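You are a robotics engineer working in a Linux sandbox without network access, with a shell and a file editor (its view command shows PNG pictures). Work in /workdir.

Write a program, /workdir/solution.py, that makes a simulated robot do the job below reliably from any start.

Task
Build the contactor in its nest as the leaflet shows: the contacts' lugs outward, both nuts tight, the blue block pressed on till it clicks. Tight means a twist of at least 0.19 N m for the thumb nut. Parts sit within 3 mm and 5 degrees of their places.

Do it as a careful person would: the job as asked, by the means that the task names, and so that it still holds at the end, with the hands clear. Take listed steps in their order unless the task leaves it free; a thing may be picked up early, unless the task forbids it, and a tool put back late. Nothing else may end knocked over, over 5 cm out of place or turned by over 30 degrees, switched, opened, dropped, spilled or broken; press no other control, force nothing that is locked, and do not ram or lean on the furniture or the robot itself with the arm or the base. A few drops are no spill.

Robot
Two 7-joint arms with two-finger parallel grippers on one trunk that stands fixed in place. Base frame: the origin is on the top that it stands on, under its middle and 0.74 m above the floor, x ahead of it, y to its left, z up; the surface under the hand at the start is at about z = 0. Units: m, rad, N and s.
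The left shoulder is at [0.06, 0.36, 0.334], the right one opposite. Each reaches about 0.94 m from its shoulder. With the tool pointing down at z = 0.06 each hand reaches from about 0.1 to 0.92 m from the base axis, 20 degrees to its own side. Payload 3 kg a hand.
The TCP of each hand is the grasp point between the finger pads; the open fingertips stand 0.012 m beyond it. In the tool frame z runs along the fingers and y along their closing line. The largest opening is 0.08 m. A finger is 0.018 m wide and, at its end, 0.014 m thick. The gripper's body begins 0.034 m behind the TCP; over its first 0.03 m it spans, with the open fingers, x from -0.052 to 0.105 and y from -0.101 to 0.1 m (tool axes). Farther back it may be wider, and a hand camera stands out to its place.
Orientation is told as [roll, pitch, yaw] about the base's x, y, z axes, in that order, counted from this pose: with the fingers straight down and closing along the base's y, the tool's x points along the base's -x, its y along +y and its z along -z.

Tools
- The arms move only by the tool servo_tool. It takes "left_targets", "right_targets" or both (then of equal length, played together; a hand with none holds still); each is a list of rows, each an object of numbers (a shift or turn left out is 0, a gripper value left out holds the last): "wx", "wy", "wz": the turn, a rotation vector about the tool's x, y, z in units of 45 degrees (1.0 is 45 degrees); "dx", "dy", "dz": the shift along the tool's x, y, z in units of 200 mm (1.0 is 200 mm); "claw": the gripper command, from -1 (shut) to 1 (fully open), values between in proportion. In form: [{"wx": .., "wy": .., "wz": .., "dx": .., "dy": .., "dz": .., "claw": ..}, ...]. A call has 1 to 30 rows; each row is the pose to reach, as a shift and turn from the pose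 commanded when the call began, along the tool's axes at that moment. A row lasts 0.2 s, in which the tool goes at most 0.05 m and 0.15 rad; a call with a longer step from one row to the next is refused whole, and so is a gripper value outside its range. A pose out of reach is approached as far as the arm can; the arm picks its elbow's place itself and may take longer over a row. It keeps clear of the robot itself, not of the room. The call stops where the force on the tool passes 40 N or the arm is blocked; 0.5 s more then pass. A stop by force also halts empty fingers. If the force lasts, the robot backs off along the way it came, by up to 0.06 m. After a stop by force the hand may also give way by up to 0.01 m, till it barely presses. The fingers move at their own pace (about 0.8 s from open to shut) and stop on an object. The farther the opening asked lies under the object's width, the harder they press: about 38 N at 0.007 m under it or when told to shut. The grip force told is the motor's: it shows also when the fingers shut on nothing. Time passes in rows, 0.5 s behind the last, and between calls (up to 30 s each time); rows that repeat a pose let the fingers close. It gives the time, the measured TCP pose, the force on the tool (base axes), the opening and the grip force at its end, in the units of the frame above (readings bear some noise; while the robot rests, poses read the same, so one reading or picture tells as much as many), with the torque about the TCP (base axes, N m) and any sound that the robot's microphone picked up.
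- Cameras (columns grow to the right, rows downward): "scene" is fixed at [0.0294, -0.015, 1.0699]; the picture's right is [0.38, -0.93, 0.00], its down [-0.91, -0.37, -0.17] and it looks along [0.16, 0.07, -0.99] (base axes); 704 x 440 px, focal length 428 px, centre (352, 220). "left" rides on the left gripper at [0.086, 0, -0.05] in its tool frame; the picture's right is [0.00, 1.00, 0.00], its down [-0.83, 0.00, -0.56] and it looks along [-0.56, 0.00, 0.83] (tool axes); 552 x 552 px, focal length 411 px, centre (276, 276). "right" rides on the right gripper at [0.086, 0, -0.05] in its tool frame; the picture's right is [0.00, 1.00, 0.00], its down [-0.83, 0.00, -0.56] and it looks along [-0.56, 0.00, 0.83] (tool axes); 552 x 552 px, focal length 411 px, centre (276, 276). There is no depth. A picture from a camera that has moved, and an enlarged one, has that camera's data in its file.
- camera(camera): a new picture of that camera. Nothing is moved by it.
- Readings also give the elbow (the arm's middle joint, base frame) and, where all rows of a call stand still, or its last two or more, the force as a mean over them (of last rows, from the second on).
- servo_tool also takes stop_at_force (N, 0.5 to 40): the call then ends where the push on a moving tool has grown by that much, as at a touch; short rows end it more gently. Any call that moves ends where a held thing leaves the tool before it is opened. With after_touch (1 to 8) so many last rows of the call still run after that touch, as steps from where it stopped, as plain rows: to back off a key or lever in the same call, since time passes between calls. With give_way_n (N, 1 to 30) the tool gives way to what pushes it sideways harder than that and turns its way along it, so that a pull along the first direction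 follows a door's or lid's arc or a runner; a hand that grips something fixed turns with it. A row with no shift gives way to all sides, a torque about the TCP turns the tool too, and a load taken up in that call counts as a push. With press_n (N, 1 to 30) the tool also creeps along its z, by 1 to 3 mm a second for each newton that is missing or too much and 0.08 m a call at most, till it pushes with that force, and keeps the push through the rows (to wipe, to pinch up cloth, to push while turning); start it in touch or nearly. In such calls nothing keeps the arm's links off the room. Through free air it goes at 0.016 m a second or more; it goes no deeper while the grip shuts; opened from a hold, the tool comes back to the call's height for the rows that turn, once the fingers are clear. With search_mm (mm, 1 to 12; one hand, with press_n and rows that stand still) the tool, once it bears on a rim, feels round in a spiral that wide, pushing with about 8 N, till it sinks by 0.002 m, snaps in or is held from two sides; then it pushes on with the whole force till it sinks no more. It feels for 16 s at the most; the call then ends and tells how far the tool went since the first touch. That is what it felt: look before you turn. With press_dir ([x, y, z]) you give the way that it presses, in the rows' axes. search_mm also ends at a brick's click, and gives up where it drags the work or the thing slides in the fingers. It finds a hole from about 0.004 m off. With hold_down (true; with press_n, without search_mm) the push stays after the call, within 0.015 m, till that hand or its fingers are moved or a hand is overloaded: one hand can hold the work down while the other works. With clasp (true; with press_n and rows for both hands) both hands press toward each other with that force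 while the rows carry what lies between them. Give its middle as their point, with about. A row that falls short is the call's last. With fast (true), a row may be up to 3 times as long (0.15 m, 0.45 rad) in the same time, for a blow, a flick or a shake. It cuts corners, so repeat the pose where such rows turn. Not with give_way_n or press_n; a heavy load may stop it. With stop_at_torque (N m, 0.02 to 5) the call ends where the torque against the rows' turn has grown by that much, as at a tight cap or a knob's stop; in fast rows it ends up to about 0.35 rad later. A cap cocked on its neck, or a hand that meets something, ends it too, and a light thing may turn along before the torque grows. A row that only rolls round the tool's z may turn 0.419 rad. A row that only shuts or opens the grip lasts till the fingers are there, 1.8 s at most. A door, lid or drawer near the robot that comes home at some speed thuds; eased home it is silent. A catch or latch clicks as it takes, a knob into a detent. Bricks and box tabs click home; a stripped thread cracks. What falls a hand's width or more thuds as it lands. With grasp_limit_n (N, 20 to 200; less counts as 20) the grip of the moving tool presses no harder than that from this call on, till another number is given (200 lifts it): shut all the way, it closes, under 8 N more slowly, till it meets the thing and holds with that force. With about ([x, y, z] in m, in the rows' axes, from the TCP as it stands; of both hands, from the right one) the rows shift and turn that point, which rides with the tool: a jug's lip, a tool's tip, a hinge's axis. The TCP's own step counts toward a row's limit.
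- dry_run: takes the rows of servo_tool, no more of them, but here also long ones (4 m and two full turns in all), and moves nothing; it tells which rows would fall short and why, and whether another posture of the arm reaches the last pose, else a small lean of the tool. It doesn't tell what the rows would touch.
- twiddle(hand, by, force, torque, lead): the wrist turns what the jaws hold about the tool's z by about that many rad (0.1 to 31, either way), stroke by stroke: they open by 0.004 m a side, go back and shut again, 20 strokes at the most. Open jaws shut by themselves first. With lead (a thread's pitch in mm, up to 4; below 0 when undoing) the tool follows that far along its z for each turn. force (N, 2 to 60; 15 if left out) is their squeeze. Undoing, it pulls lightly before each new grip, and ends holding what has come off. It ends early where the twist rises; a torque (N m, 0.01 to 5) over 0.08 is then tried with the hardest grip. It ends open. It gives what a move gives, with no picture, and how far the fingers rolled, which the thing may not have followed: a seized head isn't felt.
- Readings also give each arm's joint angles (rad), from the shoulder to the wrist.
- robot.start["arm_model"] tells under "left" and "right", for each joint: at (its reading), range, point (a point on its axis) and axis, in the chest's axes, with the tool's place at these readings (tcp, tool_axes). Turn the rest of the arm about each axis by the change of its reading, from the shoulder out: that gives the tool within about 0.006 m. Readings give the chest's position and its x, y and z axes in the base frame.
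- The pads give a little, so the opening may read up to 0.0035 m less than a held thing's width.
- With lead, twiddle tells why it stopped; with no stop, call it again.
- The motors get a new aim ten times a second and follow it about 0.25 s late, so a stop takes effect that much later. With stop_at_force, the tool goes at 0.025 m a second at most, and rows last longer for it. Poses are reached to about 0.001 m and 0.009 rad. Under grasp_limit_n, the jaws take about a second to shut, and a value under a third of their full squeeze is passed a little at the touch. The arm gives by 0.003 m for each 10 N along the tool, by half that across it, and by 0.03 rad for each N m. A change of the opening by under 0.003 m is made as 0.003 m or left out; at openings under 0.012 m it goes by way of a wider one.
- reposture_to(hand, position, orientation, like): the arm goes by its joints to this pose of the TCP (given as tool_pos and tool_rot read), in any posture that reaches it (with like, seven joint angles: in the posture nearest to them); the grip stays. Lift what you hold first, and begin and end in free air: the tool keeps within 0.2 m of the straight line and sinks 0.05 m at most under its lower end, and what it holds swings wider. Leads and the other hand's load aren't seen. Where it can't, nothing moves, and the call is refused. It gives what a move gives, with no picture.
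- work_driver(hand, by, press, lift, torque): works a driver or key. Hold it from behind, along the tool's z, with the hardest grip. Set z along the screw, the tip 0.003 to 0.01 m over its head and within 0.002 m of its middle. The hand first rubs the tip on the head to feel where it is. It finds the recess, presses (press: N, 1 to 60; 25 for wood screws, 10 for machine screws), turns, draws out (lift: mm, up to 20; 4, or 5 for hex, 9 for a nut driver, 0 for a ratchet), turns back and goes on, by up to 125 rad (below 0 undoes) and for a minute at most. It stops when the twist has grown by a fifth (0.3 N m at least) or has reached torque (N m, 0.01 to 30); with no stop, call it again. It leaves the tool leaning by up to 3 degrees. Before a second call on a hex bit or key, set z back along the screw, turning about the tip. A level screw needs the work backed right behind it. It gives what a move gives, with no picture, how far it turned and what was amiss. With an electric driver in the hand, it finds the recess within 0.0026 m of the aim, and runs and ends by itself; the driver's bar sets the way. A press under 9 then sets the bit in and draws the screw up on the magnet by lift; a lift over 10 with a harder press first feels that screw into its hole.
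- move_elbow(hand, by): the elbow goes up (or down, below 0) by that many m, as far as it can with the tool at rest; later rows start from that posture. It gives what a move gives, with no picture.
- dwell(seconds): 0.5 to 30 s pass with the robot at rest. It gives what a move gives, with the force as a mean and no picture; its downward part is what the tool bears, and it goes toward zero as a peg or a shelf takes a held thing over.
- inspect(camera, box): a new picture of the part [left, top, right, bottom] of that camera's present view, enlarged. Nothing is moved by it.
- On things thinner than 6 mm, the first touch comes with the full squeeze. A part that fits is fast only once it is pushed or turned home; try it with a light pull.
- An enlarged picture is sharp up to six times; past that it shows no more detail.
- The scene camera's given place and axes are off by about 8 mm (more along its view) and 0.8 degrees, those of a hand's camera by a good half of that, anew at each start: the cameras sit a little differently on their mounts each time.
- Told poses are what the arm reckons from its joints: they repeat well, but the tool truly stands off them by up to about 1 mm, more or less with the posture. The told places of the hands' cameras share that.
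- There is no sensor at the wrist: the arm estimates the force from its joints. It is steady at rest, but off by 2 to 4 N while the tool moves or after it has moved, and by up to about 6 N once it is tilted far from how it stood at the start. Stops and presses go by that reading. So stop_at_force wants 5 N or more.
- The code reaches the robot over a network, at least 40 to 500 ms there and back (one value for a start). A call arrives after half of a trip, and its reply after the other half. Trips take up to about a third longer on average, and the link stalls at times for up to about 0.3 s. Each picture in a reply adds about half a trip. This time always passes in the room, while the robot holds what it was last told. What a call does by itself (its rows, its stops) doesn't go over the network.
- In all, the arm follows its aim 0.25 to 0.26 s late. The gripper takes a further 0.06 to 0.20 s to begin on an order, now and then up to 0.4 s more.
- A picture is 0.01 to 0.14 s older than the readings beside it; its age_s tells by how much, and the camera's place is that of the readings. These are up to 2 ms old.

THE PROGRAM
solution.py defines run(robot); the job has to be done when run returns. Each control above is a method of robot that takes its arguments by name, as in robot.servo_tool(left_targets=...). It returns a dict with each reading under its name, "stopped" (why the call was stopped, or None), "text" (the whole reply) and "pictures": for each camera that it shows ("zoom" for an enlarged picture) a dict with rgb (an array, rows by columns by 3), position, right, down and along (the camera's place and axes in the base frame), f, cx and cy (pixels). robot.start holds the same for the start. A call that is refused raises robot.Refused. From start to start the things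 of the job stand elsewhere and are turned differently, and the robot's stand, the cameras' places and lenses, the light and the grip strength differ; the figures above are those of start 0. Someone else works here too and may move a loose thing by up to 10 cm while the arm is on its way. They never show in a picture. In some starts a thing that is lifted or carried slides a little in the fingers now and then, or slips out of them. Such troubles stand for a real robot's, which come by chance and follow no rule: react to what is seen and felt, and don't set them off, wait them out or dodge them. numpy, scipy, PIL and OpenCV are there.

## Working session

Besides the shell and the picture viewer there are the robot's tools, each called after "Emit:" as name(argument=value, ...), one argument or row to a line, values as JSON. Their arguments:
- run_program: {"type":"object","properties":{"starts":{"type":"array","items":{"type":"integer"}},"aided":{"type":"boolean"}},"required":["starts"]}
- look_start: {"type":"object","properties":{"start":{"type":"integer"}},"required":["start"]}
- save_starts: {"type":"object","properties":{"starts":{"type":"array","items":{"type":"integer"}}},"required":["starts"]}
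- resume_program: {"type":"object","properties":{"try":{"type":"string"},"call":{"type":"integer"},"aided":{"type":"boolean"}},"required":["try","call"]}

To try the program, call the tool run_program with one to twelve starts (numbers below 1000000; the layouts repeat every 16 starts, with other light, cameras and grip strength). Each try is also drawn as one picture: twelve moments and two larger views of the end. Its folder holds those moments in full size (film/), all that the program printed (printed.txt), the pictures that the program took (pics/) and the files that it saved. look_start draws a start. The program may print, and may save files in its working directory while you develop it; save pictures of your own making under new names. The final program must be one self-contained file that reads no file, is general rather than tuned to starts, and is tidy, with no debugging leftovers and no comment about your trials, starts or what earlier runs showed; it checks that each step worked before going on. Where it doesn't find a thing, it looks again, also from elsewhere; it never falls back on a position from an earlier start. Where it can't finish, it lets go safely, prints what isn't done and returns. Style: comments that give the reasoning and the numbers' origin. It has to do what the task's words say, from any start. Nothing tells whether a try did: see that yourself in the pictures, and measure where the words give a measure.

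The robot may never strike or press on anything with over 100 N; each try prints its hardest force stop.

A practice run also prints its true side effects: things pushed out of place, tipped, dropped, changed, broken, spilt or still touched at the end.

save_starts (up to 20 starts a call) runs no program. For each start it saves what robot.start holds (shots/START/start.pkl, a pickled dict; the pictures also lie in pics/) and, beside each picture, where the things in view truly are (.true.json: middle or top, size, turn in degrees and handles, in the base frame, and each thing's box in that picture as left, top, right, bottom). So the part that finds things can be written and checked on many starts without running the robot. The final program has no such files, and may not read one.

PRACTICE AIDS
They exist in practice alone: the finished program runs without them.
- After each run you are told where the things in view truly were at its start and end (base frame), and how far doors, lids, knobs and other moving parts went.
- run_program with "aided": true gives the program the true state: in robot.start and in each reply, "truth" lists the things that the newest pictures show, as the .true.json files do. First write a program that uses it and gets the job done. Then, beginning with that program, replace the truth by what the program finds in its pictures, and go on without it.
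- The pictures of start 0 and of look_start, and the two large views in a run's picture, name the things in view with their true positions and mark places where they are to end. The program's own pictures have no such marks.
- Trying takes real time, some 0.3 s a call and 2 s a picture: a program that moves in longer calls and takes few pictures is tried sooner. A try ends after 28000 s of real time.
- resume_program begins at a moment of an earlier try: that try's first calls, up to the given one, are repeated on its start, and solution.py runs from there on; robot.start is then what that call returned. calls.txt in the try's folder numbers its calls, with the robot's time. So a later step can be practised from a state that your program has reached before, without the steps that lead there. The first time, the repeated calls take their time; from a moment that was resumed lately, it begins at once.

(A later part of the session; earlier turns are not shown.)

Emit:
run_program(
  starts=[139,133,129,131,135,141,143,132,138],
)

```text
start 139: the program ran to its end; ended at 1311 s after 724 calls; force stops 0; side effects: none; picture: runs/058_start139/film.png
truly, at the start (base frame, m): magnet coil middle [0.476, 0.292, 0.014], turned 36.0 degrees; return spring middle [0.397, -0.068, 0.007], turned -177.0 degrees; contact carrier middle [0.391, 0.334, 0.02], turned 71.0 degrees; contact bridge middle [0.213, -0.179, 0.006], turned -129.0 degrees; contact bridge middle [0.207, -0.283, 0.006], turned 57.0 degrees; contact bridge middle [0.298, -0.263, 0.006], turned -151.0 degrees; terminal rail middle [0.267, 0.204, 0.011], turned 67.0 degrees; fixed contact middle [0.399, -0.379, 0.01], turned 137.0 degrees; fixed contact middle [0.438, -0.278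, 0.01], turned 97.0 degrees; fixed contact middle [0.113, 0.035, 0.01], turned -104.0 degrees; terminal rail middle [0.076, 0.225, 0.011], turned 6.0 degrees; fixed contact middle [0.125, -0.042, 0.01], turned 26.0 degrees; fixed contact middle [0.274, -0.192, 0.01], turned -162.0 degrees; fixed contact middle [0.17, -0.031, 0.01], turned -176.0 degrees; arc chute middle [0.39, 0.109, 0.02], turned -123.0 degrees; thumb nut middle [0.256, -0.448, 0.007], turned 113.0 degrees
truly, at the end (base frame, m): return spring middle [0.249, 0.0, 0.047], turned -146.0 degrees; contact bridge middle [0.25, -0.029, 0.089], turned -90.0 degrees; contact bridge middle [0.251, 0.001, 0.089], turned 90.0 degrees; contact bridge middle [0.251, 0.031, 0.089], turned -90.0 degrees; terminal rail middle [0.28, 0.0, 0.077], turned 90.0 degrees; fixed contact middle [0.281, -0.001, 0.086], turned 89.0 degrees; fixed contact middle [0.281, 0.029, 0.086], turned 89.0 degrees; fixed contact middle [0.219, 0.029, 0.085], turned -91.0 degrees; terminal rail middle [0.22, 0.0, 0.077], turned 90.0 degrees; fixed contact middle [0.219, -0.001, 0.085], turned -90.0 degrees; fixed contact middle [0.281, -0.03, 0.086], turned 90.0 degrees; fixed contact middle [0.219, -0.03, 0.085], turned -90.0 degrees; arc chute middle [0.25, 0.0, 0.095], turned -90.0 degrees; thumb nut middle [0.25, -0.058, 0.115], turned 54.0 degrees; thumb nut middle [0.25, 0.058, 0.115], turned 22.0 degrees; auxiliary block middle [0.25, 0.0, 0.121], turned 90.0 degrees
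BUILT

start 133: the program ran to its end; ended at 1923 s after 945 calls; force stops 0; side effects: none; picture: runs/058_start133/film.png
truly, at the start (base frame, m): magnet coil middle [0.279, 0.227, 0.014], turned -14.0 degrees; contact bridge middle [0.228, -0.349, 0.006], turned -150.0 degrees; contact bridge middle [0.3, -0.472, 0.006], turned 73.0 degrees; contact bridge middle [0.403, -0.252, 0.006], turned -21.0 degrees; terminal rail middle [0.173, -0.035, 0.011], turned 153.0 degrees; fixed contact middle [0.396, -0.467, 0.01], turned -98.0 degrees; fixed contact middle [0.42, -0.531, 0.01], turned -161.0 degrees; fixed contact middle [0.353, -0.135, 0.01], turned -39.0 degrees; terminal rail middle [0.29, 0.11, 0.011], turned 82.0 degrees; fixed contact middle [0.161, -0.159, 0.01], turned -177.0 degrees; fixed contact middle [0.372, -0.59, 0.01], turned -96.0 degrees; fixed contact middle [0.243, -0.66, 0.01], turned 42.0 degrees; arc chute middle [0.353, -0.072, 0.02], turned -180.0 degrees; thumb nut middle [0.23, -0.509, 0.007], turned 107.0 degrees; thumb nut middle [0.408, -0.322, 0.007], turned -86.0 degrees; auxiliary block middle [0.034, -0.531, 0.013], turned 128.0 degrees
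truly, at the end (base frame, m): contact bridge middle [0.25, -0.229, 0.089], turned -90.0 degrees; terminal rail middle [0.22, -0.199, 0.077], turned 90.0 degrees; fixed contact middle [0.219, -0.169, 0.086], turned -89.0 degrees; fixed contact middle [0.219, -0.199, 0.086], turned -90.0 degrees; fixed contact middle [0.281, -0.199, 0.085], turned 91.0 degrees; terminal rail middle [0.28, -0.199, 0.077], turned 90.0 degrees; fixed contact middle [0.28, -0.169, 0.085], turned 92.0 degrees; fixed contact middle [0.281, -0.229, 0.085], turned 90.0 degrees; fixed contact middle [0.219, -0.229, 0.086], turned -90.0 degrees; arc chute middle [0.249, -0.2, 0.095], turned -90.0 degrees; thumb nut middle [0.25, -0.258, 0.115], turned 81.0 degrees; thumb nut middle [0.25, -0.142, 0.115], turned -153.0 degrees; auxiliary block middle [0.249, -0.2, 0.121], turned -90.0 degrees
Setback: the left arm stopped on its way: stopped in row 6 (left hand): the held thing left the tool; the commanded pose is now the measured one
BUILT

start 129: the program ran to its end; ended at 1332 s after 731 calls; force stops 0; side effects: none; picture: runs/058_start129/film.png
truly, at the start (base frame, m): magnet coil middle [0.228, 0.242, 0.014], turned 78.0 degrees; return spring middle [0.124, -0.029, 0.007], turned 38.0 degrees; contact carrier middle [0.309, 0.139, 0.02], turned -171.0 degrees; contact bridge middle [0.14, 0.133, 0.006], turned 23.0 degrees; contact bridge middle [0.398, -0.153, 0.006], turned 138.0 degrees; contact bridge middle [0.195, -0.06, 0.006], turned 13.0 degrees; terminal rail middle [0.271, 0.403, 0.011], turned 5.0 degrees; fixed contact middle [0.464, -0.279, 0.01], turned -138.0 degrees; fixed contact middle [0.288, -0.133, 0.01], turned 110.0 degrees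; fixed contact middle [0.084, -0.107, 0.01], turned -88.0 degrees; terminal rail middle [0.529, 0.276, 0.011], turned 15.0 degrees; fixed contact middle [0.327, -0.224, 0.01], turned -117.0 degrees; fixed contact middle [0.424, -0.094, 0.01], turned -18.0 degrees; fixed contact middle [0.208, -0.404, 0.01], turned -109.0 degrees; arc chute middle [0.417, 0.14, 0.02], turned 75.0 degrees; thumb nut middle [0.253, -0.196, 0.007], turned -112.0 degrees
truly, at the end (base frame, m): contact bridge middle [0.3, -0.029, 0.089], turned -90.0 degrees; terminal rail middle [0.33, 0.001, 0.077], turned 90.0 degrees; fixed contact middle [0.269, 0.031, 0.085], turned -90.0 degrees; fixed contact middle [0.331, 0.031, 0.086], turned 90.0 degrees; fixed contact middle [0.331, -0.029, 0.086], turned 90.0 degrees; terminal rail middle [0.27, 0.001, 0.077], turned -90.0 degrees; fixed contact middle [0.269, -0.029, 0.085], turned -89.0 degrees; fixed contact middle [0.331, 0.001, 0.086], turned 89.0 degrees; fixed contact middle [0.269, 0.001, 0.085], turned -91.0 degrees; arc chute middle [0.299, 0.001, 0.095], turned 90.0 degrees; thumb nut middle [0.3, -0.058, 0.115], turned -157.0 degrees; thumb nut middle [0.3, 0.058, 0.115], turned 126.0 degrees; auxiliary block middle [0.299, 0.001, 0.121], turned 89.0 degrees
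Setback: the right arm stopped on its way: stopped in row 3 (right hand): the held thing left the tool; the commanded pose is now the measured one
BUILT

start 131: the program ran to its end; ended at 1297 s after 702 calls; force stops 0; side effects: none; picture: runs/058_start131/film.png
truly, at the start (base frame, m): magnet coil middle [0.516, 0.261, 0.014], turned 5.0 degrees; return spring middle [0.321, 0.117, 0.007], turned -125.0 degrees; contact carrier middle [0.121, -0.027, 0.02], turned 84.0 degrees; contact bridge middle [0.217, -0.407, 0.006], turned -79.0 degrees; contact bridge middle [0.273, -0.227, 0.006], turned 174.0 degrees; contact bridge middle [0.209, -0.256, 0.006], turned -62.0 degrees; terminal rail middle [0.288, 0.267, 0.011], turned -107.0 degrees; fixed contact middle [0.406, -0.108, 0.01], turned -145.0 degrees; fixed contact middle [0.319, -0.189, 0.01], turned 154.0 degrees; fixed contact middle [0.269, -0.351, 0.01], turned 67.0 degrees; terminal rail middle [0.418, 0.19, 0.011], turned -72.0 degrees; fixed contact middle [0.369, -0.369, 0.01], turned 33.0 degrees; fixed contact middle [0.399, -0.26, 0.01], turned -88.0 degrees; fixed contact middle [0.372, -0.196, 0.01], turned 178.0 degrees; arc chute middle [0.119, 0.132, 0.02], turned -180.0 degrees; thumb nut middle [0.426, -0.447, 0.007], turned 121.0 degrees
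truly, at the end (base frame, m): contact carrier middle [0.301, -0.05, 0.074], turned 90.0 degrees; contact bridge middle [0.3, -0.05, 0.089], turned -91.0 degrees; contact bridge middle [0.3, -0.08, 0.089], turned -91.0 degrees; contact bridge middle [0.301, -0.02, 0.089], turned -91.0 degrees; terminal rail middle [0.33, -0.05, 0.077], turned -90.0 degrees; fixed contact middle [0.27, -0.02, 0.085], turned -90.0 degrees; fixed contact middle [0.331, -0.08, 0.086], turned 90.0 degrees; fixed contact middle [0.331, -0.05, 0.086], turned 89.0 degrees; terminal rail middle [0.271, -0.05, 0.077], turned -90.0 degrees; fixed contact middle [0.331, -0.02, 0.086], turned 90.0 degrees; fixed contact middle [0.27, -0.05, 0.085], turned -90.0 degrees; fixed contact middle [0.269, -0.08, 0.085], turned -91.0 degrees; arc chute middle [0.3, -0.049, 0.095], turned -90.0 degrees; thumb nut middle [0.3, 0.008, 0.115], turned 79.0 degrees; thumb nut middle [0.3, -0.108, 0.115], turned 112.0 degrees; auxiliary block middle [0.299, -0.049, 0.121], turned 90.0 degrees
BUILT

start 135: the program ran to its end; ended at 515 s after 363 calls; force stops 4, the hardest at 99 N; side effects: none; picture: runs/058_start135/film.png
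truly, at the start (base frame, m): magnet coil middle [0.29, 0.213, 0.014], turned 29.0 degrees; return spring middle [0.144, 0.272, 0.007], turned 133.0 degrees; contact carrier middle [0.138, 0.17, 0.02], turned 20.0 degrees; contact bridge middle [0.191, -0.173, 0.006], turned 18.0 degrees; contact bridge middle [0.459, -0.131, 0.006], turned -51.0 degrees; contact bridge middle [0.444, 0.089, 0.006], turned 93.0 degrees; terminal rail middle [0.262, 0.373, 0.011], turned -90.0 degrees; fixed contact middle [0.201, -0.01, 0.01], turned -168.0 degrees; fixed contact middle [0.507, -0.352, 0.01], turned -89.0 degrees; fixed contact middle [0.445, 0.017, 0.01], turned -165.0 degrees; terminal rail middle [0.416, 0.394, 0.011], turned -160.0 degrees; fixed contact middle [0.387, -0.165, 0.01], turned 0.0 degrees; fixed contact middle [0.384, 0.069, 0.01], turned 1.0 degrees; fixed contact middle [0.15, 0.097, 0.01], turned 130.0 degrees; arc chute middle [0.439, 0.185, 0.02], turned -78.0 degrees; thumb nut middle [0.213, -0.102, 0.007], turned -96.0 degrees
truly, at the end (base frame, m): magnet coil middle [0.301, 0.05, 0.026], turned 0.0 degrees; return spring middle [0.144, 0.272, 0.007], turned 133.0 degrees; contact carrier middle [0.137, 0.236, 0.02], turned 25.0 degrees; contact bridge middle [0.191, -0.173, 0.006], turned 18.0 degrees; contact bridge middle [0.459, -0.131, 0.006], turned -51.0 degrees; contact bridge middle [0.36, 0.261, 0.006], turned 90.0 degrees; terminal rail middle [0.262, 0.373, 0.011], turned -90.0 degrees; fixed contact middle [0.201, -0.01, 0.01], turned -168.0 degrees; fixed contact middle [0.507, -0.352, 0.01], turned -89.0 degrees; fixed contact middle [0.44, -0.017, 0.01], turned -150.0 degrees; terminal rail middle [0.416, 0.394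, 0.011], turned -160.0 degrees; fixed contact middle [0.387, -0.165, 0.01], turned 0.0 degrees; fixed contact middle [0.321, -0.12, 0.01], turned -1.0 degrees; fixed contact middle [0.15, 0.097, 0.01], turned 130.0 degrees; arc chute middle [0.48, 0.302, 0.02], turned -90.0 degrees; thumb nut middle [0.213, -0.102, 0.007], turned -96.0 degrees
Setback: the right arm stopped on its way: stopped in row 4 (right hand): the held thing left the tool; the commanded pose is now the measured one
Setback: the fingers met something over the spring
Setback: the left arm stopped on its way: stopped in row 2 (left hand): the force on the tool passed its limit at 40 N (the readings are from after the stop); the commanded pose is now the measured one
Setback: the fingers met something over the spring
Setback: the left arm stopped on its way: stopped in row 2 (left hand): the force on the tool passed its limit at 99 N (the readings are from after the stop); the commanded pose is now the measured one
Setback: the fingers met something over the spring
Setback: the left arm stopped on its way: stopped in row 2 (left hand): the force on the tool passed its limit at 40 N (the readings are from after the stop); the commanded pose is now the measured one
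Setback: the left arm stopped on its way: stopped in row 2 (left hand): the force on the tool passed its limit at 40 N (the readings are from after the stop); the commanded pose is now the measured one
NOT FINISHED no further spring could be built in

start 141: the program ran to its end; ended at 1228 s after 662 calls; force stops 0; side effects: none; picture: runs/058_start141/film.png
truly, at the start (base frame, m): magnet coil middle [0.253, 0.105, 0.014], turned 87.0 degrees; return spring middle [0.358, -0.195, 0.007], turned -79.0 degrees; contact carrier middle [0.097, 0.189, 0.02], turned 87.0 degrees; contact bridge middle [0.289, -0.269, 0.006], turned 112.0 degrees; contact bridge middle [0.113, -0.151, 0.006], turned -147.0 degrees; contact bridge middle [0.45, -0.435, 0.006], turned 23.0 degrees; terminal rail middle [0.435, 0.297, 0.011], turned -36.0 degrees; fixed contact middle [0.111, -0.051, 0.01], turned -71.0 degrees; fixed contact middle [0.128, 0.038, 0.01], turned 18.0 degrees; fixed contact middle [0.42, -0.14, 0.01], turned -36.0 degrees; terminal rail middle [0.205, -0.013, 0.011], turned -87.0 degrees; fixed contact middle [0.421, 0.007, 0.01], turned -106.0 degrees; fixed contact middle [0.16, -0.246, 0.01], turned 93.0 degrees; fixed contact middle [0.235, -0.433, 0.01], turned 18.0 degrees; arc chute middle [0.352, 0.151, 0.02], turned -58.0 degrees; thumb nut middle [0.22, -0.18, 0.007], turned -162.0 degrees
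truly, at the end (base frame, m): return spring middle [0.3, -0.05, 0.047], turned -68.0 degrees; contact carrier middle [0.299, -0.049, 0.074], turned 90.0 degrees; contact bridge middle [0.3, -0.049, 0.089], turned 90.0 degrees; contact bridge middle [0.299, -0.019, 0.089], turned -89.0 degrees; contact bridge middle [0.299, -0.08, 0.089], turned 91.0 degrees; terminal rail middle [0.27, -0.05, 0.077], turned -90.0 degrees; fixed contact middle [0.269, -0.08, 0.086], turned -90.0 degrees; fixed contact middle [0.331, -0.079, 0.085], turned 91.0 degrees; fixed contact middle [0.269, -0.02, 0.086], turned -89.0 degrees; terminal rail middle [0.33, -0.049, 0.077], turned -90.0 degrees; fixed contact middle [0.269, -0.05, 0.086], turned -90.0 degrees; fixed contact middle [0.331, -0.049, 0.085], turned 90.0 degrees; fixed contact middle [0.331, -0.019, 0.085], turned 90.0 degrees; arc chute middle [0.299, -0.05, 0.095], turned -90.0 degrees; thumb nut middle [0.3, -0.108, 0.115], turned 154.0 degrees; thumb nut middle [0.3, 0.008, 0.115], turned 166.0 degrees
BUILT

start 143: the program ran to its end; ended at 1362 s after 716 calls; force stops 0; side effects: none; picture: runs/058_start143/film.png
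truly, at the start (base frame, m): magnet coil middle [0.359, 0.233, 0.014], turned 73.0 degrees; return spring middle [0.506, 0.366, 0.007], turned -43.0 degrees; contact carrier middle [0.288, 0.372, 0.02], turned 83.0 degrees; contact bridge middle [0.391, 0.01, 0.006], turned -124.0 degrees; contact bridge middle [0.37, -0.076, 0.006], turned -172.0 degrees; contact bridge middle [0.114, 0.047, 0.006], turned 44.0 degrees; terminal rail middle [0.275, 0.529, 0.011], turned 146.0 degrees; fixed contact middle [0.273, -0.306, 0.01], turned 25.0 degrees; fixed contact middle [0.447, -0.077, 0.01], turned -99.0 degrees; fixed contact middle [0.201, 0.078, 0.01], turned -113.0 degrees; terminal rail middle [0.166, 0.243, 0.011], turned -74.0 degrees; fixed contact middle [0.503, -0.257, 0.01], turned -95.0 degrees; fixed contact middle [0.182, -0.148, 0.01], turned 104.0 degrees; fixed contact middle [0.438, -0.23, 0.01], turned 73.0 degrees; arc chute middle [0.45, 0.208, 0.02], turned -70.0 degrees; thumb nut middle [0.254, -0.233, 0.007], turned 53.0 degrees
truly, at the end (base frame, m): contact bridge middle [0.3, 0.1, 0.089], turned -91.0 degrees; terminal rail middle [0.33, 0.101, 0.077], turned 90.0 degrees; fixed contact middle [0.332, 0.131, 0.086], turned 90.0 degrees; fixed contact middle [0.27, 0.13, 0.085], turned -90.0 degrees; fixed contact middle [0.27, 0.1, 0.085], turned -90.0 degrees; terminal rail middle [0.27, 0.1, 0.077], turned -90.0 degrees; fixed contact middle [0.27, 0.07, 0.085], turned -89.0 degrees; fixed contact middle [0.332, 0.1, 0.086], turned 90.0 degrees; fixed contact middle [0.331, 0.07, 0.086], turned 89.0 degrees; arc chute middle [0.3, 0.101, 0.095], turned -90.0 degrees; thumb nut middle [0.3, 0.158, 0.115], turned -12.0 degrees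; thumb nut middle [0.3, 0.042, 0.115], turned 44.0 degrees; auxiliary block middle [0.3, 0.101, 0.121], turned 90.0 degrees
Setback: the right arm stopped on its way: stopped in row 4 (right hand): the held thing left the tool; the commanded pose is now the measured one
Setback: the right arm stopped on its way: stopped in row 4 (right hand): the held thing left the tool; the commanded pose is now the measured one
Setback: the rail has turned in the fingers
Setback: the right arm stopped on its way: stopped in row 9 (right hand): the held thing left the tool; the commanded pose is now the measured one
BUILT

start 132: the program ran to its end; ended at 1319 s after 722 calls; force stops 0; side effects: none; picture: runs/058_start132/film.png
truly, at the start (base frame, m): magnet coil middle [0.458, 0.103, 0.014], turned -66.0 degrees; return spring middle [0.426, 0.015, 0.007], turned -73.0 degrees; contact carrier middle [0.26, 0.304, 0.02], turned -75.0 degrees; contact bridge middle [0.224, -0.189, 0.006], turned 115.0 degrees; contact bridge middle [0.246, -0.261, 0.006], turned 107.0 degrees; contact bridge middle [0.404, -0.061, 0.006], turned -109.0 degrees; terminal rail middle [0.055, 0.173, 0.011], turned -83.0 degrees; fixed contact middle [0.19, -0.314, 0.01], turned -128.0 degrees; fixed contact middle [0.474, -0.121, 0.01], turned -88.0 degrees; fixed contact middle [0.31, -0.107, 0.01], turned 130.0 degrees; terminal rail middle [0.216, 0.421, 0.011], turned -31.0 degrees; fixed contact middle [0.145, -0.084, 0.01], turned -143.0 degrees; fixed contact middle [0.132, 0.039, 0.01], turned 147.0 degrees; fixed contact middle [0.472, -0.057, 0.01], turned 45.0 degrees; arc chute middle [0.391, 0.37, 0.02], turned -156.0 degrees; thumb nut middle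 [0.086, -0.197, 0.007], turned -88.0 degrees
truly, at the end (base frame, m): contact carrier middle [0.301, 0.101, 0.074], turned -90.0 degrees; contact bridge middle [0.301, 0.071, 0.089], turned 89.0 degrees; contact bridge middle [0.301, 0.131, 0.089], turned 90.0 degrees; contact bridge middle [0.301, 0.1, 0.089], turned -90.0 degrees; terminal rail middle [0.331, 0.1, 0.077], turned -90.0 degrees; fixed contact middle [0.27, 0.13, 0.085], turned -90.0 degrees; fixed contact middle [0.27, 0.1, 0.085], turned -90.0 degrees; fixed contact middle [0.332, 0.07, 0.086], turned 89.0 degrees; terminal rail middle [0.271, 0.1, 0.077], turned 90.0 degrees; fixed contact middle [0.271, 0.07, 0.085], turned -91.0 degrees; fixed contact middle [0.332, 0.1, 0.086], turned 90.0 degrees; fixed contact middle [0.332, 0.13, 0.086], turned 90.0 degrees; arc chute middle [0.3, 0.101, 0.095], turned -90.0 degrees; thumb nut middle [0.301, 0.158, 0.115], turned -175.0 degrees; thumb nut middle [0.3, 0.042, 0.115], turned 137.0 degrees; auxiliary block middle [0.3, 0.101, 0.121], turned -90.0 degrees
BUILT

start 138: the program ran to its end; ended at 1252 s after 715 calls; force stops 1, the hardest at 40 N; side effects: none; picture: runs/058_start138/film.png
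truly, at the start (base frame, m): magnet coil middle [0.418, 0.032, 0.014], turned -177.0 degrees; return spring middle [0.28, 0.155, 0.007], turned 118.0 degrees; contact carrier middle [0.277, 0.074, 0.02], turned -168.0 degrees; contact bridge middle [0.439, -0.238, 0.006], turned 51.0 degrees; contact bridge middle [0.429, -0.122, 0.006], turned 136.0 degrees; contact bridge middle [0.279, -0.232, 0.006], turned -65.0 degrees; terminal rail middle [0.227, 0.29, 0.011], turned -63.0 degrees; fixed contact middle [0.128, -0.19, 0.01], turned 134.0 degrees; fixed contact middle [0.212, -0.176, 0.01], turned 23.0 degrees; fixed contact middle [0.397, -0.409, 0.01], turned -54.0 degrees; terminal rail middle [0.432, 0.158, 0.011], turned -75.0 degrees; fixed contact middle [0.337, -0.235, 0.01], turned -27.0 degrees; fixed contact middle [0.445, -0.022, 0.01], turned -91.0 degrees; fixed contact middle [0.376, -0.158, 0.01], turned 171.0 degrees; arc chute middle [0.144, 0.16, 0.02], turned 166.0 degrees; thumb nut middle [0.302, -0.379, 0.007], turned 162.0 degrees
truly, at the end (base frame, m): contact carrier middle [0.3, -0.05, 0.074], turned 90.0 degrees; contact bridge middle [0.3, -0.05, 0.089], turned 91.0 degrees; contact bridge middle [0.3, -0.019, 0.089], turned 90.0 degrees; contact bridge middle [0.3, -0.079, 0.089], turned -90.0 degrees; terminal rail middle [0.27, -0.049, 0.077], turned -90.0 degrees; fixed contact middle [0.331, -0.05, 0.085], turned 90.0 degrees; fixed contact middle [0.331, -0.079, 0.085], turned 91.0 degrees; fixed contact middle [0.269, -0.02, 0.086], turned -90.0 degrees; terminal rail middle [0.33, -0.05, 0.077], turned -90.0 degrees; fixed contact middle [0.269, -0.049, 0.086], turned -91.0 degrees; fixed contact middle [0.331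, -0.02, 0.085], turned 90.0 degrees; fixed contact middle [0.269, -0.079, 0.086], turned -90.0 degrees; arc chute middle [0.299, -0.05, 0.095], turned 90.0 degrees; thumb nut middle [0.3, -0.108, 0.115], turned 115.0 degrees; thumb nut middle [0.3, 0.008, 0.115], turned -77.0 degrees; auxiliary block middle [0.299, -0.05, 0.121], turned 90.0 degrees
Setback: the left arm stopped on its way: stopped in row 4 (left hand): the held thing left the tool; the commanded pose is now the measured one
BUILT
```

```bash
cd /workdir; ls runs | tail -12; grep -n "FORCE" runs/058_*/dev.log | head -40; echo; grep -n -B12 -A6 "passed its limit" runs/058_start135/dev.log | cut -c1-230 | head -150
```

```text
055_start123
056_start123
057_start123
058_start129
058_start131
058_start132
058_start133
058_start135
058_start138
058_start139
058_start141
058_start143
runs/058_start133/dev.log:396: 935    FORCE [ 5.4 -1.3  7.2] was [ 1.9  5.9 19.1] at (250,-201,132) 90d open 31.2 ['build_in', 'press', 'push']
runs/058_start143/dev.log:272: 580    FORCE [-3.2 -2.3 12.8] was [-1.4  1.7 -0.9] at (280,-99,33) -90d open 49.7 ['carry_out', 'grasp', 'grip']

64- 217 checkpoint cpu 36
65- 223 PICK spring left (141,274,0) 0d w 31.6 hand (145,268,21) 120d tilt 55 -> MAT (140,-40,0) 0d drop None rest 0 0
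66- 232    [servo_tool stopped: stopped in row 3 (left hand): the force on the tool changed by as much as was asked; the c]
67- 232 >> Setback: the fingers met something over the spring
68- 232 RECOVER at (147,265,26) 120d tilt 55 gripping False
69- 236    new spring (144,270,0) -0d rest 0 pic 62
70- 236 checkpoint cpu 44
71- 240    [dry] row 8, 9 (row 8: the arm would meet the robot's body; short by 0.024 m and 0.0 rad; no clear po
72- 241    [dry] row 7, 8 (row 7: the arm would meet the robot's body; short by 0.024 m and 0.0 rad; no clear po
73- 242    [dry] row 8, 9 (row 8: the arm would meet the robot's body; short by 0.026 m and 0.0 rad; no clear po
74- 244 PICK spring left (144,270,0) -0d w 31.6 hand (149,266,21) 150d tilt 55 -> MAT (260,260,0) 60d drop None rest 0 0
75- 248    reconsider spring rest 0 pic 63
76: 250    [servo_tool stopped: stopped in row 2 (left hand): the force on the tool passed its limit at 40 N (the readings are from after the stop); the commanded pose is now the measured one]
77: 250 >> Setback: the left arm stopped on its way: stopped in row 2 (left hand): the force on the tool passed its limit at 40 N (the readings are from after the stop); the commanded pose is now the measured one
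78- 250 RECOVER at (149,268,49) 149d tilt 56 gripping False
79- 254    new spring (144,270,0) -0d rest 0 pic 64
80- 254 checkpoint cpu 54
81- 256    short 3.0 2.7 2.2 -0.2 0.1 -0.1 at (397,377,682) 180d [-0.045, -0.457, -0.002, 1.599, -0.005, 1.998, -0.052]
82- 257    short 2.9 2.7 2.3 -0.2 0.1 -0.1 at (397,377,682) 180d [-0.045, -0.457, -0.002, 1.599, -0.005, 1.998, -0.052]
83- 259    [dry] row 8, 9 (row 8: the arm would meet the robot's body; short by 0.024 m and 0.0 rad; no clear po
--
92- 274 RECOVER at (146,265,27) 109d tilt 55 gripping False
93- 276    [dry] row 1, 2, 3 (row 1: the arm would meet the robot's body; short by 0.01 m and 0.0 rad; no clear 
94- 279    new spring (144,269,0) -0d rest 0 pic 67
95- 279 checkpoint cpu 62
96- 281    short 0.2 3.4 1.5 -0.1 0.0 -0.3 at (400,377,682) 180d [-0.063, -0.45, 0.009, 1.593, 0.002, 1.998, -0.058]
97- 282    short 0.2 3.4 1.6 -0.1 0.0 -0.3 at (400,377,682) 180d [-0.063, -0.45, 0.009, 1.593, 0.002, 1.998, -0.058]
98- 284    [dry] row 8, 9 (row 8: the arm would meet the robot's body; short by 0.024 m and 0.0 rad; no clear po
99- 285    [dry] row 7, 8 (row 7: the arm would meet the robot's body; short by 0.024 m and 0.0 rad; no clear po
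100- 286    [dry] row 8, 9 (row 8: the arm would meet the robot's body; short by 0.026 m and 0.0 rad; no clear po
101- 288 PICK spring left (144,269,0) -0d w 31.6 hand (150,267,21) 160d tilt 55 -> MAT (240,220,0) 30d drop None rest 0 0
102- 292    reconsider spring rest 0 pic 68
103- 293    [dry] row 1, 2, 3 (row 1: the arm would meet the robot's body; short by 0.009 m and 0.0 rad; another 
104: 295    [servo_tool stopped: stopped in row 2 (left hand): the force on the tool passed its limit at 99 N (the readings are from after the stop); the commanded pose is now the measured one]
105: 295 >> Setback: the left arm stopped on its way: stopped in row 2 (left hand): the force on the tool passed its limit at 99 N (the readings are from after the stop); the commanded pose is now the measured one
106- 295 RECOVER at (152,265,53) 159d tilt 56 gripping False
107- 299    new spring (144,270,0) -0d rest 0 pic 69
108- 299 checkpoint cpu 71
109- 301    short 3.4 4.7 2.4 -0.4 0.2 -0.3 at (397,375,682) 180d [-1.894, 0.71, 2.539, 1.562, -0.464, 2.149, 0.497]
110- 302    short 3.4 4.6 2.5 -0.3 0.2 -0.3 at (397,375,682) 180d [-1.894, 0.712, 2.539, 1.562, -0.464, 2.149, 0.497]
111- 304    [dry] row 8, 9 (row 8: the arm would meet the robot's body; short by 0.026 m and 0.0 rad; no clear po
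--
116- 315    [servo_tool stopped: stopped in row 3 (left hand): the force on the tool changed by as much as was asked; the c]
117- 315 >> Setback: the fingers met something over the spring
118- 315 RECOVER at (149,265,24) 120d tilt 55 gripping False
119- 319    new spring (144,270,0) -0d rest 0 pic 71
120- 319 checkpoint cpu 80
121- 323    [dry] row 8, 9 (row 8: the arm would meet the robot's body; short by 0.024 m and 0.0 rad; no clear po
122- 324    [dry] row 7, 8 (row 7: the arm would meet the robot's body; short by 0.024 m and 0.0 rad; no clear po
123- 325    [dry] row 8, 9 (row 8: the arm would meet the robot's body; short by 0.026 m and 0.0 rad; no clear po
124- 326    [dry] row 7, 8, 9 (row 7: the arm would meet the robot's body; short by 0.036 m and 0.087 rad; anothe
125- 327    [dry] row 8, 9 (row 8: the arm would meet the robot's body; short by 0.069 m and 0.0 rad; no clear po
126- 329 PICK spring left (144,270,0) -0d w 31.6 hand (150,266,21) 150d tilt 55 -> MAT (220,240,0) 30d drop None rest 0 0
127- 333    reconsider spring rest 0 pic 72
128: 335    [servo_tool stopped: stopped in row 2 (left hand): the force on the tool passed its limit at 40 N (the readings are from after the stop); the commanded pose is now the measured one]
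129: 335 >> Setback: the left arm stopped on its way: stopped in row 2 (left hand): the force on the tool passed its limit at 40 N (the readings are from after the stop); the commanded pose is now the measured one
130- 335 RECOVER at (151,268,50) 150d tilt 55 gripping False
131- 339    new spring (144,270,0) -0d rest 0 pic 73
132- 339 checkpoint cpu 88
133- 344    [dry] row 8, 9 (row 8: the arm would meet the robot's body; short by 0.024 m and 0.0 rad; no clear po
134- 345    [dry] row 7, 8 (row 7: the arm would meet the robot's body; short by 0.024 m and 0.0 rad; no clear po
135- 346    [dry] row 8, 9 (row 8: the arm would meet the robot's body; short by 0.026 m and 0.0 rad; no clear po
136- 347    [dry] row 7, 8, 9 (row 7: the arm would meet the robot's body; short by 0.025 m and 0.07 rad; another
137- 349 PICK spring left (144,270,0) -0d w 31.6 hand (150,268,21) 160d tilt 55 -> MAT (260,260,0) 0d drop None rest 0 0
138- 353    reconsider spring rest 0 pic 74
139- 354    [dry] row 2, 3 (row 2: the arm would meet the robot's body; short by 0.011 m and 0.0 rad; another pos
140: 356    [servo_tool stopped: stopped in row 2 (left hand): the force on the tool passed its limit at 40 N (the readings are from after the stop); the commanded pose is now the measured one]
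141: 356 >> Setback: the left arm stopped on its way: stopped in row 2 (left hand): the force on the tool passed its limit at 40 N (the readings are from after the stop); the commanded pose is now the measured one
142- 356 >> NOT FINISHED no further spring could be built in
143- 361    short 4.1 -0.3 1.3 -0.1 0.3 0.2 at (396,380,681) -180d [-0.279, -0.471, 0.129, 1.607, 0.063, 1.997, -0.133]
144- 362    short 4.0 -0.4 1.3 -0.1 0.3 0.2 at (396,380,681) -180d [-0.279, -0.471, 0.129, 1.607, 0.063, 1.997, -0.133]
145- 363 END real 465 cpu 97
```

```bash
cd /workdir; wc -l src/*.py; cat src/50_arm.py
```

```text
   130 src/10_geometry.py
   229 src/20_models.py
    50 src/25_shapes.py
   248 src/30_vision.py
   340 src/40_finding.py
   247 src/50_arm.py
   107 src/60_room.py
   238 src/70_plan.py
   315 src/80_bench.py
   592 src/90_job.py
  2496 total
# -------------------------------------------------------------------- arms
# The hand's frame is the tool's, turned over so that z points up the hand.  An
# upright hand is then flat(x, y, z, yaw), and yaw tells where its camera is.

# The camera's pose on the hand, as the robot's description gives it.
CAMERA = pose((0.086, 0, 0.05), turn(y=34.28 * DEG) @ np.array([[0, -1, 0], [-1, 0, 0], [0, 0, -1]]))
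ROW_NAMES = ("dx", "dy", "dz", "wx", "wy", "wz")
ROW_UNITS = np.array([0.2, -0.2, -0.2, 45 * DEG, -45 * DEG, -45 * DEG])
WIDE = 80       # the jaws' largest opening; all openings are in mm
# The force reading is off by up to 4 N in motion, so a lighter touch would be a false alarm.
TOUCH = 6
# The arms' feet and the camera's post, as x, y and the radius within which the robot lets no part of a hand come.
PILLARS = np.array([(0.06, 0.36, 0.097), (0.06, -0.36, 0.097), (0, 0, 0.024)])
# From this height an arm may go by its joints: the hand then sinks up to 0.05 m, and the leaflet is 0.27 m high.
ALOFT = 0.4
UTMOST = 1.05                               # the strain past which a pose is not worth a dry run
SHARES = np.linspace(0, 1, 41)[:, None]     # the stages of a way, from its start to its end
# Points all over the hand: a few to keep off the pillars, and many (without the fingers) to keep off the things.
BULK = np.vstack([skin(palm_model() + finger_model(30), 30), flange_points(84, 105, 135, 15)])
PALM = np.vstack([skin(palm_model(), 8), flange_points(84, 105, 125, 10), flange_points(110, 135, 250, 10)])


@lru_cache(None)
def finger_shape(opening):
    """What the fingers hide in a picture; a little bulkier than they are."""
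    return Shape(finger_model(opening, 1.5), 50)


def between(start, goal, stride=0.047, swing=0.14):
    """Poses on the straight way to goal, no farther apart than a row may go."""
    step = untwist(inv(start) @ goal)
    count = max(1, int(np.ceil(max(norm(step[:3]) / stride, norm(step[3:]) / swing))))
    return [start @ twist(step * (i + 1) / count) for i in range(count)]


def off_pillars(poses, points):
    """For each pose, how far these points of the hand keep from the pillars."""
    places = points @ poses[:, :2, :3].transpose(0, 2, 1) + poses[:, None, :2, 3]
    return (norm(places[:, :, None] - PILLARS[:, :2], axis=3) - PILLARS[:, 2]).min((1, 2))


class Arm:
    def __init__(self, robot, hand):
        self.robot, self.hand, self.side = robot, hand, 1 if hand == "left" else -1
        self.reply = robot.start
        self.shoulder = np.add(robot.start["chest position"], robot.start["arm_model"][hand]["point"][1])
        self.aim = self.told()          # the pose last commanded, from which rows count
        self.mount = np.eye(4)          # how the camera truly sits, against how it is told to
        self.slack = np.eye(4)          # what the last look at the frame said the told pose is off by
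        # High over its own side: out of the other arm's way, and of its camera's.
        self.home = flat(0.4, 0.38 * self.side, 0.68, np.pi)
        self.parked = False
        self.bound = np.inf             # how far ahead it may come; a wall stands just behind the bench
        self.sounds = []                # what the microphone has picked up since it was last cleared
        self.gains = 1.0
        self.gains = white_balance(self.view(robot.start["pictures"][hand]))

    def read(self, name):
        return self.reply[f"{self.hand}_{name}"]

    def told(self):
        axes = Rotation.from_euler("xyz", self.read("tool_rot")).as_matrix() @ turn(z=np.pi)
        return pose(self.read("tool_pos"), axes)

    @property
    def opening(self):
        return self.read("opening") / MM

    def steps(self, poses):
        """Shifts and turns from the present aim; a turn counts on past half a circle, as the robot takes it."""
        steps = [np.zeros(6)]
        for T in poses:
            step = untwist(inv(self.aim) @ T)
            other = np.r_[step[:3], step[3:] - 2 * np.pi * unit(step[3:])]
            steps.append(min(step, other, key=lambda choice: norm(choice - steps[-1])))
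        return np.array(steps)

    def rows(self, poses, opening=None):
        """The fingers wait for three rows, as a way begins by rising clear."""
        rows = [dict(zip(ROW_NAMES, step.tolist())) for step in self.steps(poses)[1:] / ROW_UNITS]
        if opening is not None:
            for row in rows[min(3, len(rows) - 1):]:
                row["claw"] = float(np.clip(2 * opening / WIDE - 1, -1, 1))
        return {f"{self.hand}_targets": rows}

    def call(self, tool, **arguments):
        try:
            self.reply = getattr(self.robot, tool)(**arguments)
        except self.robot.Refused as refusal:
            raise Trouble(f"the {self.hand} arm refused {tool}: {refusal}") from refusal

    def servo(self, poses, opening=None, **options):
        """Plays rows; gives why they were stopped, or None."""
        self.call("servo_tool", **self.rows(poses, opening), **options)
        self.parked = False
        self.sounds.append(str(self.reply.get("heard")))
        stopped, short = self.reply["stopped"], "out of reach" in self.reply["text"]
        self.aim = self.told() if stopped or short else poses[-1]
        if short and not stopped and self.miss(poses[-1]) > 5:
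            raise OutOfReach(f"the {self.hand} arm fell short of its aim")
        return stopped

    def miss(self, T):
        """How far the hand is off a pose, in mm; 0.6 degrees count as one."""
        step = untwist(inv(T) @ self.told())
        return max(norm(step[:3]) / MM, norm(step[3:]) / (0.6 * DEG))

    def move(self, waypoints, opening=None, stride=0.047, **options):
        poses = [T for a, b in zip([self.aim, *waypoints], waypoints) for T in between(a, b, stride)]
        poses.append(poses[-1])         # a row to settle in, as a picture often follows
        while poses:
            # A call takes 30 rows; far from its first pose their turns grow, and one over 0.15 rad is refused.
            fitting = norm(np.diff(self.steps(poses[:30])[:, 3:], axis=0), axis=1) < 0.149
            count = int(np.cumprod(fitting).sum())
            stopped, poses = self.servo(poses[:count], opening, **options), poses[count:]
            if stopped:
                raise Trouble(f"the {self.hand} arm stopped on its way: {stopped}")
        if self.miss(self.aim) > 1.7:       # it lags where a joint has far to go
            self.servo([self.aim] * 5)

    def eased(self, goal, drifts):
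        """Where the robot itself is in the way of a goal, moves it away by the least of these drifts that will do."""
        if off_pillars(goal[None], BULK)[0] >= 0.08:
            return goal
        place = goal[:2, 3]
        away = unit(place - min(PILLARS[:, :2], key=lambda pillar: norm(place - pillar)))
        goals = (flat(*drift * MM * away) @ goal for drift in (0, *drifts))
        return next((T for T in goals if self.can(between(self.aim, T, 0.02))), goal)

    def rise(self, height, stride=0.047):
        self.move([self.eased(raised(self.aim, height), (12, 25, 50))], stride=stride)

    def feel(self, goal, stride=1.6 * MM, force=TOUCH):
        """Goes slowly to goal, or till it touches something; gives why it stopped, or None."""
        poses = between(self.aim, goal, stride, 0.04)
        return first(self.servo(poses[i:i + 30], stop_at_force=force) for i in range(0, len(poses), 30))

    def corrected(self, now, wanted):
        """The aim that takes the hand from where it is seen to where it is wanted.

        The motors' aims lie on a grid of 1 mm and half a degree, so only whole steps tell truly.
        """
        shift = np.round((wanted[:3, 3] - now[:3, 3]) / MM) * MM
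        swing = np.round(untwist(wanted @ inv(now))[3:] / (0.5 * DEG)) * 0.5 * DEG
        return pose(self.aim[:3, 3] + shift, turn(*swing) @ self.aim[:3, :3])

    def grip(self, opening):
        return self.servo([self.aim], opening)

    def push(self, force):
        """Presses down, and eases off again by as much as the arm gave: 0.3 mm for each newton."""
        resting = self.read("wrist_force")[2]
        self.servo([self.aim] * 15, press_n=force)
        self.aim = self.told()
        self.servo([raised(self.aim, max(0.0, self.read("wrist_force")[2] - resting) * 0.3 * MM)] * 3)
        self.aim = self.told()

    def clicked(self):
        return any(word in sound for sound in self.sounds for word in ("snap", "click"))

    def grope(self):
        """Feels round for the way on, with a light push, where a held part bears on a rim."""
        self.servo([self.aim] * 3, press_n=8, search_mm=2)
        self.aim = self.told()

    def screw(self, angle, torque, squeeze):
        """Turns a nut on an M5 stud (pitch 0.8 mm); says whether the twist rose to this torque."""
        self.call("twiddle", hand=self.hand, by=angle, force=squeeze, torque=torque, lead=np.copysign(0.8, angle))
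        self.aim = self.told()
        return "rose to the torque" in str(self.reply["stopped"])

    def can(self, poses, opening=None):
        """Asks the robot whether the arm can follow these poses without meeting its limits or itself."""
        try:
            return f"{self.hand} hand would fall short" not in self.robot.dry_run(**self.rows(poses, opening))
        except self.robot.Refused:
            return False

    def unwind(self):
        """Takes the arm home by its joints, to its plain posture, so that its elbow cannot drift from job to job."""
        if self.aim[2, 3] < ALOFT - 0.01:
            self.rise(ALOFT - self.aim[2, 3])
        self.call("reposture_to", hand=self.hand, position=self.home[:3, 3].tolist(), orientation=[0, 0, 0],
                  like=[-0.03, -0.45, 0, 1.6, 0, 1.99, -0.05])
        self.aim, self.parked = self.told(), not self.reply["stopped"]
        if not self.parked:
            raise Trouble(f"the {self.hand} arm stopped on its way home: {self.reply['stopped']}")

    def view(self, picture):
        view = View(picture, self.mount, self.gains)
        view.arm = self
        view.fingers = [Thing("fingers", self.seen(view), shape=finger_shape(round(self.opening)))]
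        return view

    def seen(self, view):
        """The hand's pose in a view; the camera's pose is told more steadily than the tool's."""
        return view.T @ inv(CAMERA @ self.mount)

    def look(self):
        return self.view(self.robot.camera(camera=self.hand)["pictures"][self.hand])

    def look_closely(self):
        """The whole view at twice the size, put together from its enlarged quarters."""
        tiles = [[self.robot.inspect(camera=self.hand, box=[x, y, x + 276, y + 276])["pictures"]["zoom"]
                  for x in (0, 276)] for y in (0, 276)]
        return self.view({**tiles[0][0], "rgb": np.vstack([np.hstack([tile["rgb"] for tile in row]) for row in tiles])})

    def wrists(self, poses):
        """Where the wrist joint is for these poses, and the last joint's angle from the middle of its range.

        By the arm's model the joint is 0.207 m up the hand and 0.088 m to its side.
        """
        ahead, up, place = poses[:, :3, 0], poses[:, :3, 2], poses[:, :3, 3]
        inward = unit(np.cross(up, np.cross(self.shoulder - place, up)))
        roll = self.side * np.arctan2((np.cross(inward, ahead) * up).sum(1), (inward * ahead).sum(1))
        return place + 0.207 * up + 0.088 * inward, wrap(roll + 0.785)

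    def undersides(self, poses):
        """Points 70 mm under the middle of the wrist and of the forearm, which bulges some 80 mm to its side."""
        wrists = self.wrists(poses)[0]
        upward = unit(self.shoulder + (0, 0, 0.35) - wrists)
        across = unit(np.cross(poses[:, :3, 2], wrists - poses[:, :3, 3]))
        middles = np.array([wrists + a * across + b * upward for a in span(2, 0.04) for b in (0, 0.06, 0.12)])
        return middles - (0, 0, 0.07)

    def off_wall(self, poses):
        """For each pose, how far the hand and the wrist keep within the bound.

        The wrist's housings are 60 mm in radius; the last one is 0.25 m up the hand.
        """
        housings = np.vstack([self.undersides(poses)[..., 0], poses[:, 0] @ (0, 0, 0.25, 1)]).max(0) + 0.06
        return self.bound - np.maximum(housings, (poses[:, 0, :3] @ BULK.T).max(1) + poses[:, 0, 3])

    def strain(self, poses):
        """How near each pose is to the arm's limits, or to the robot itself: 0 is easy, 1 is hard, UTMOST the limit.

        By the arm's model the wrist is 0.19 to 0.72 m from the shoulder, and rolls 2.86 rad either way.
        """
        poses = np.array(poses)
        wrists, roll = self.wrists(poses)
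        stretch = abs(norm(wrists - self.shoulder, axis=1) - 0.456) / 0.25
        # The robot keeps a forearm 75 mm from the post's axis.
        forearms = wrists[:, :2] + SHARES[::2, None] * (self.shoulder - wrists)[:, :2]
        room = np.minimum(off_pillars(poses, BULK), norm(forearms, axis=2).min(0) - 0.075)
        return np.max([stretch, abs(roll) / 2.75, 1 - room / 0.2 + 0.05 * (room < 0)], axis=0)
```

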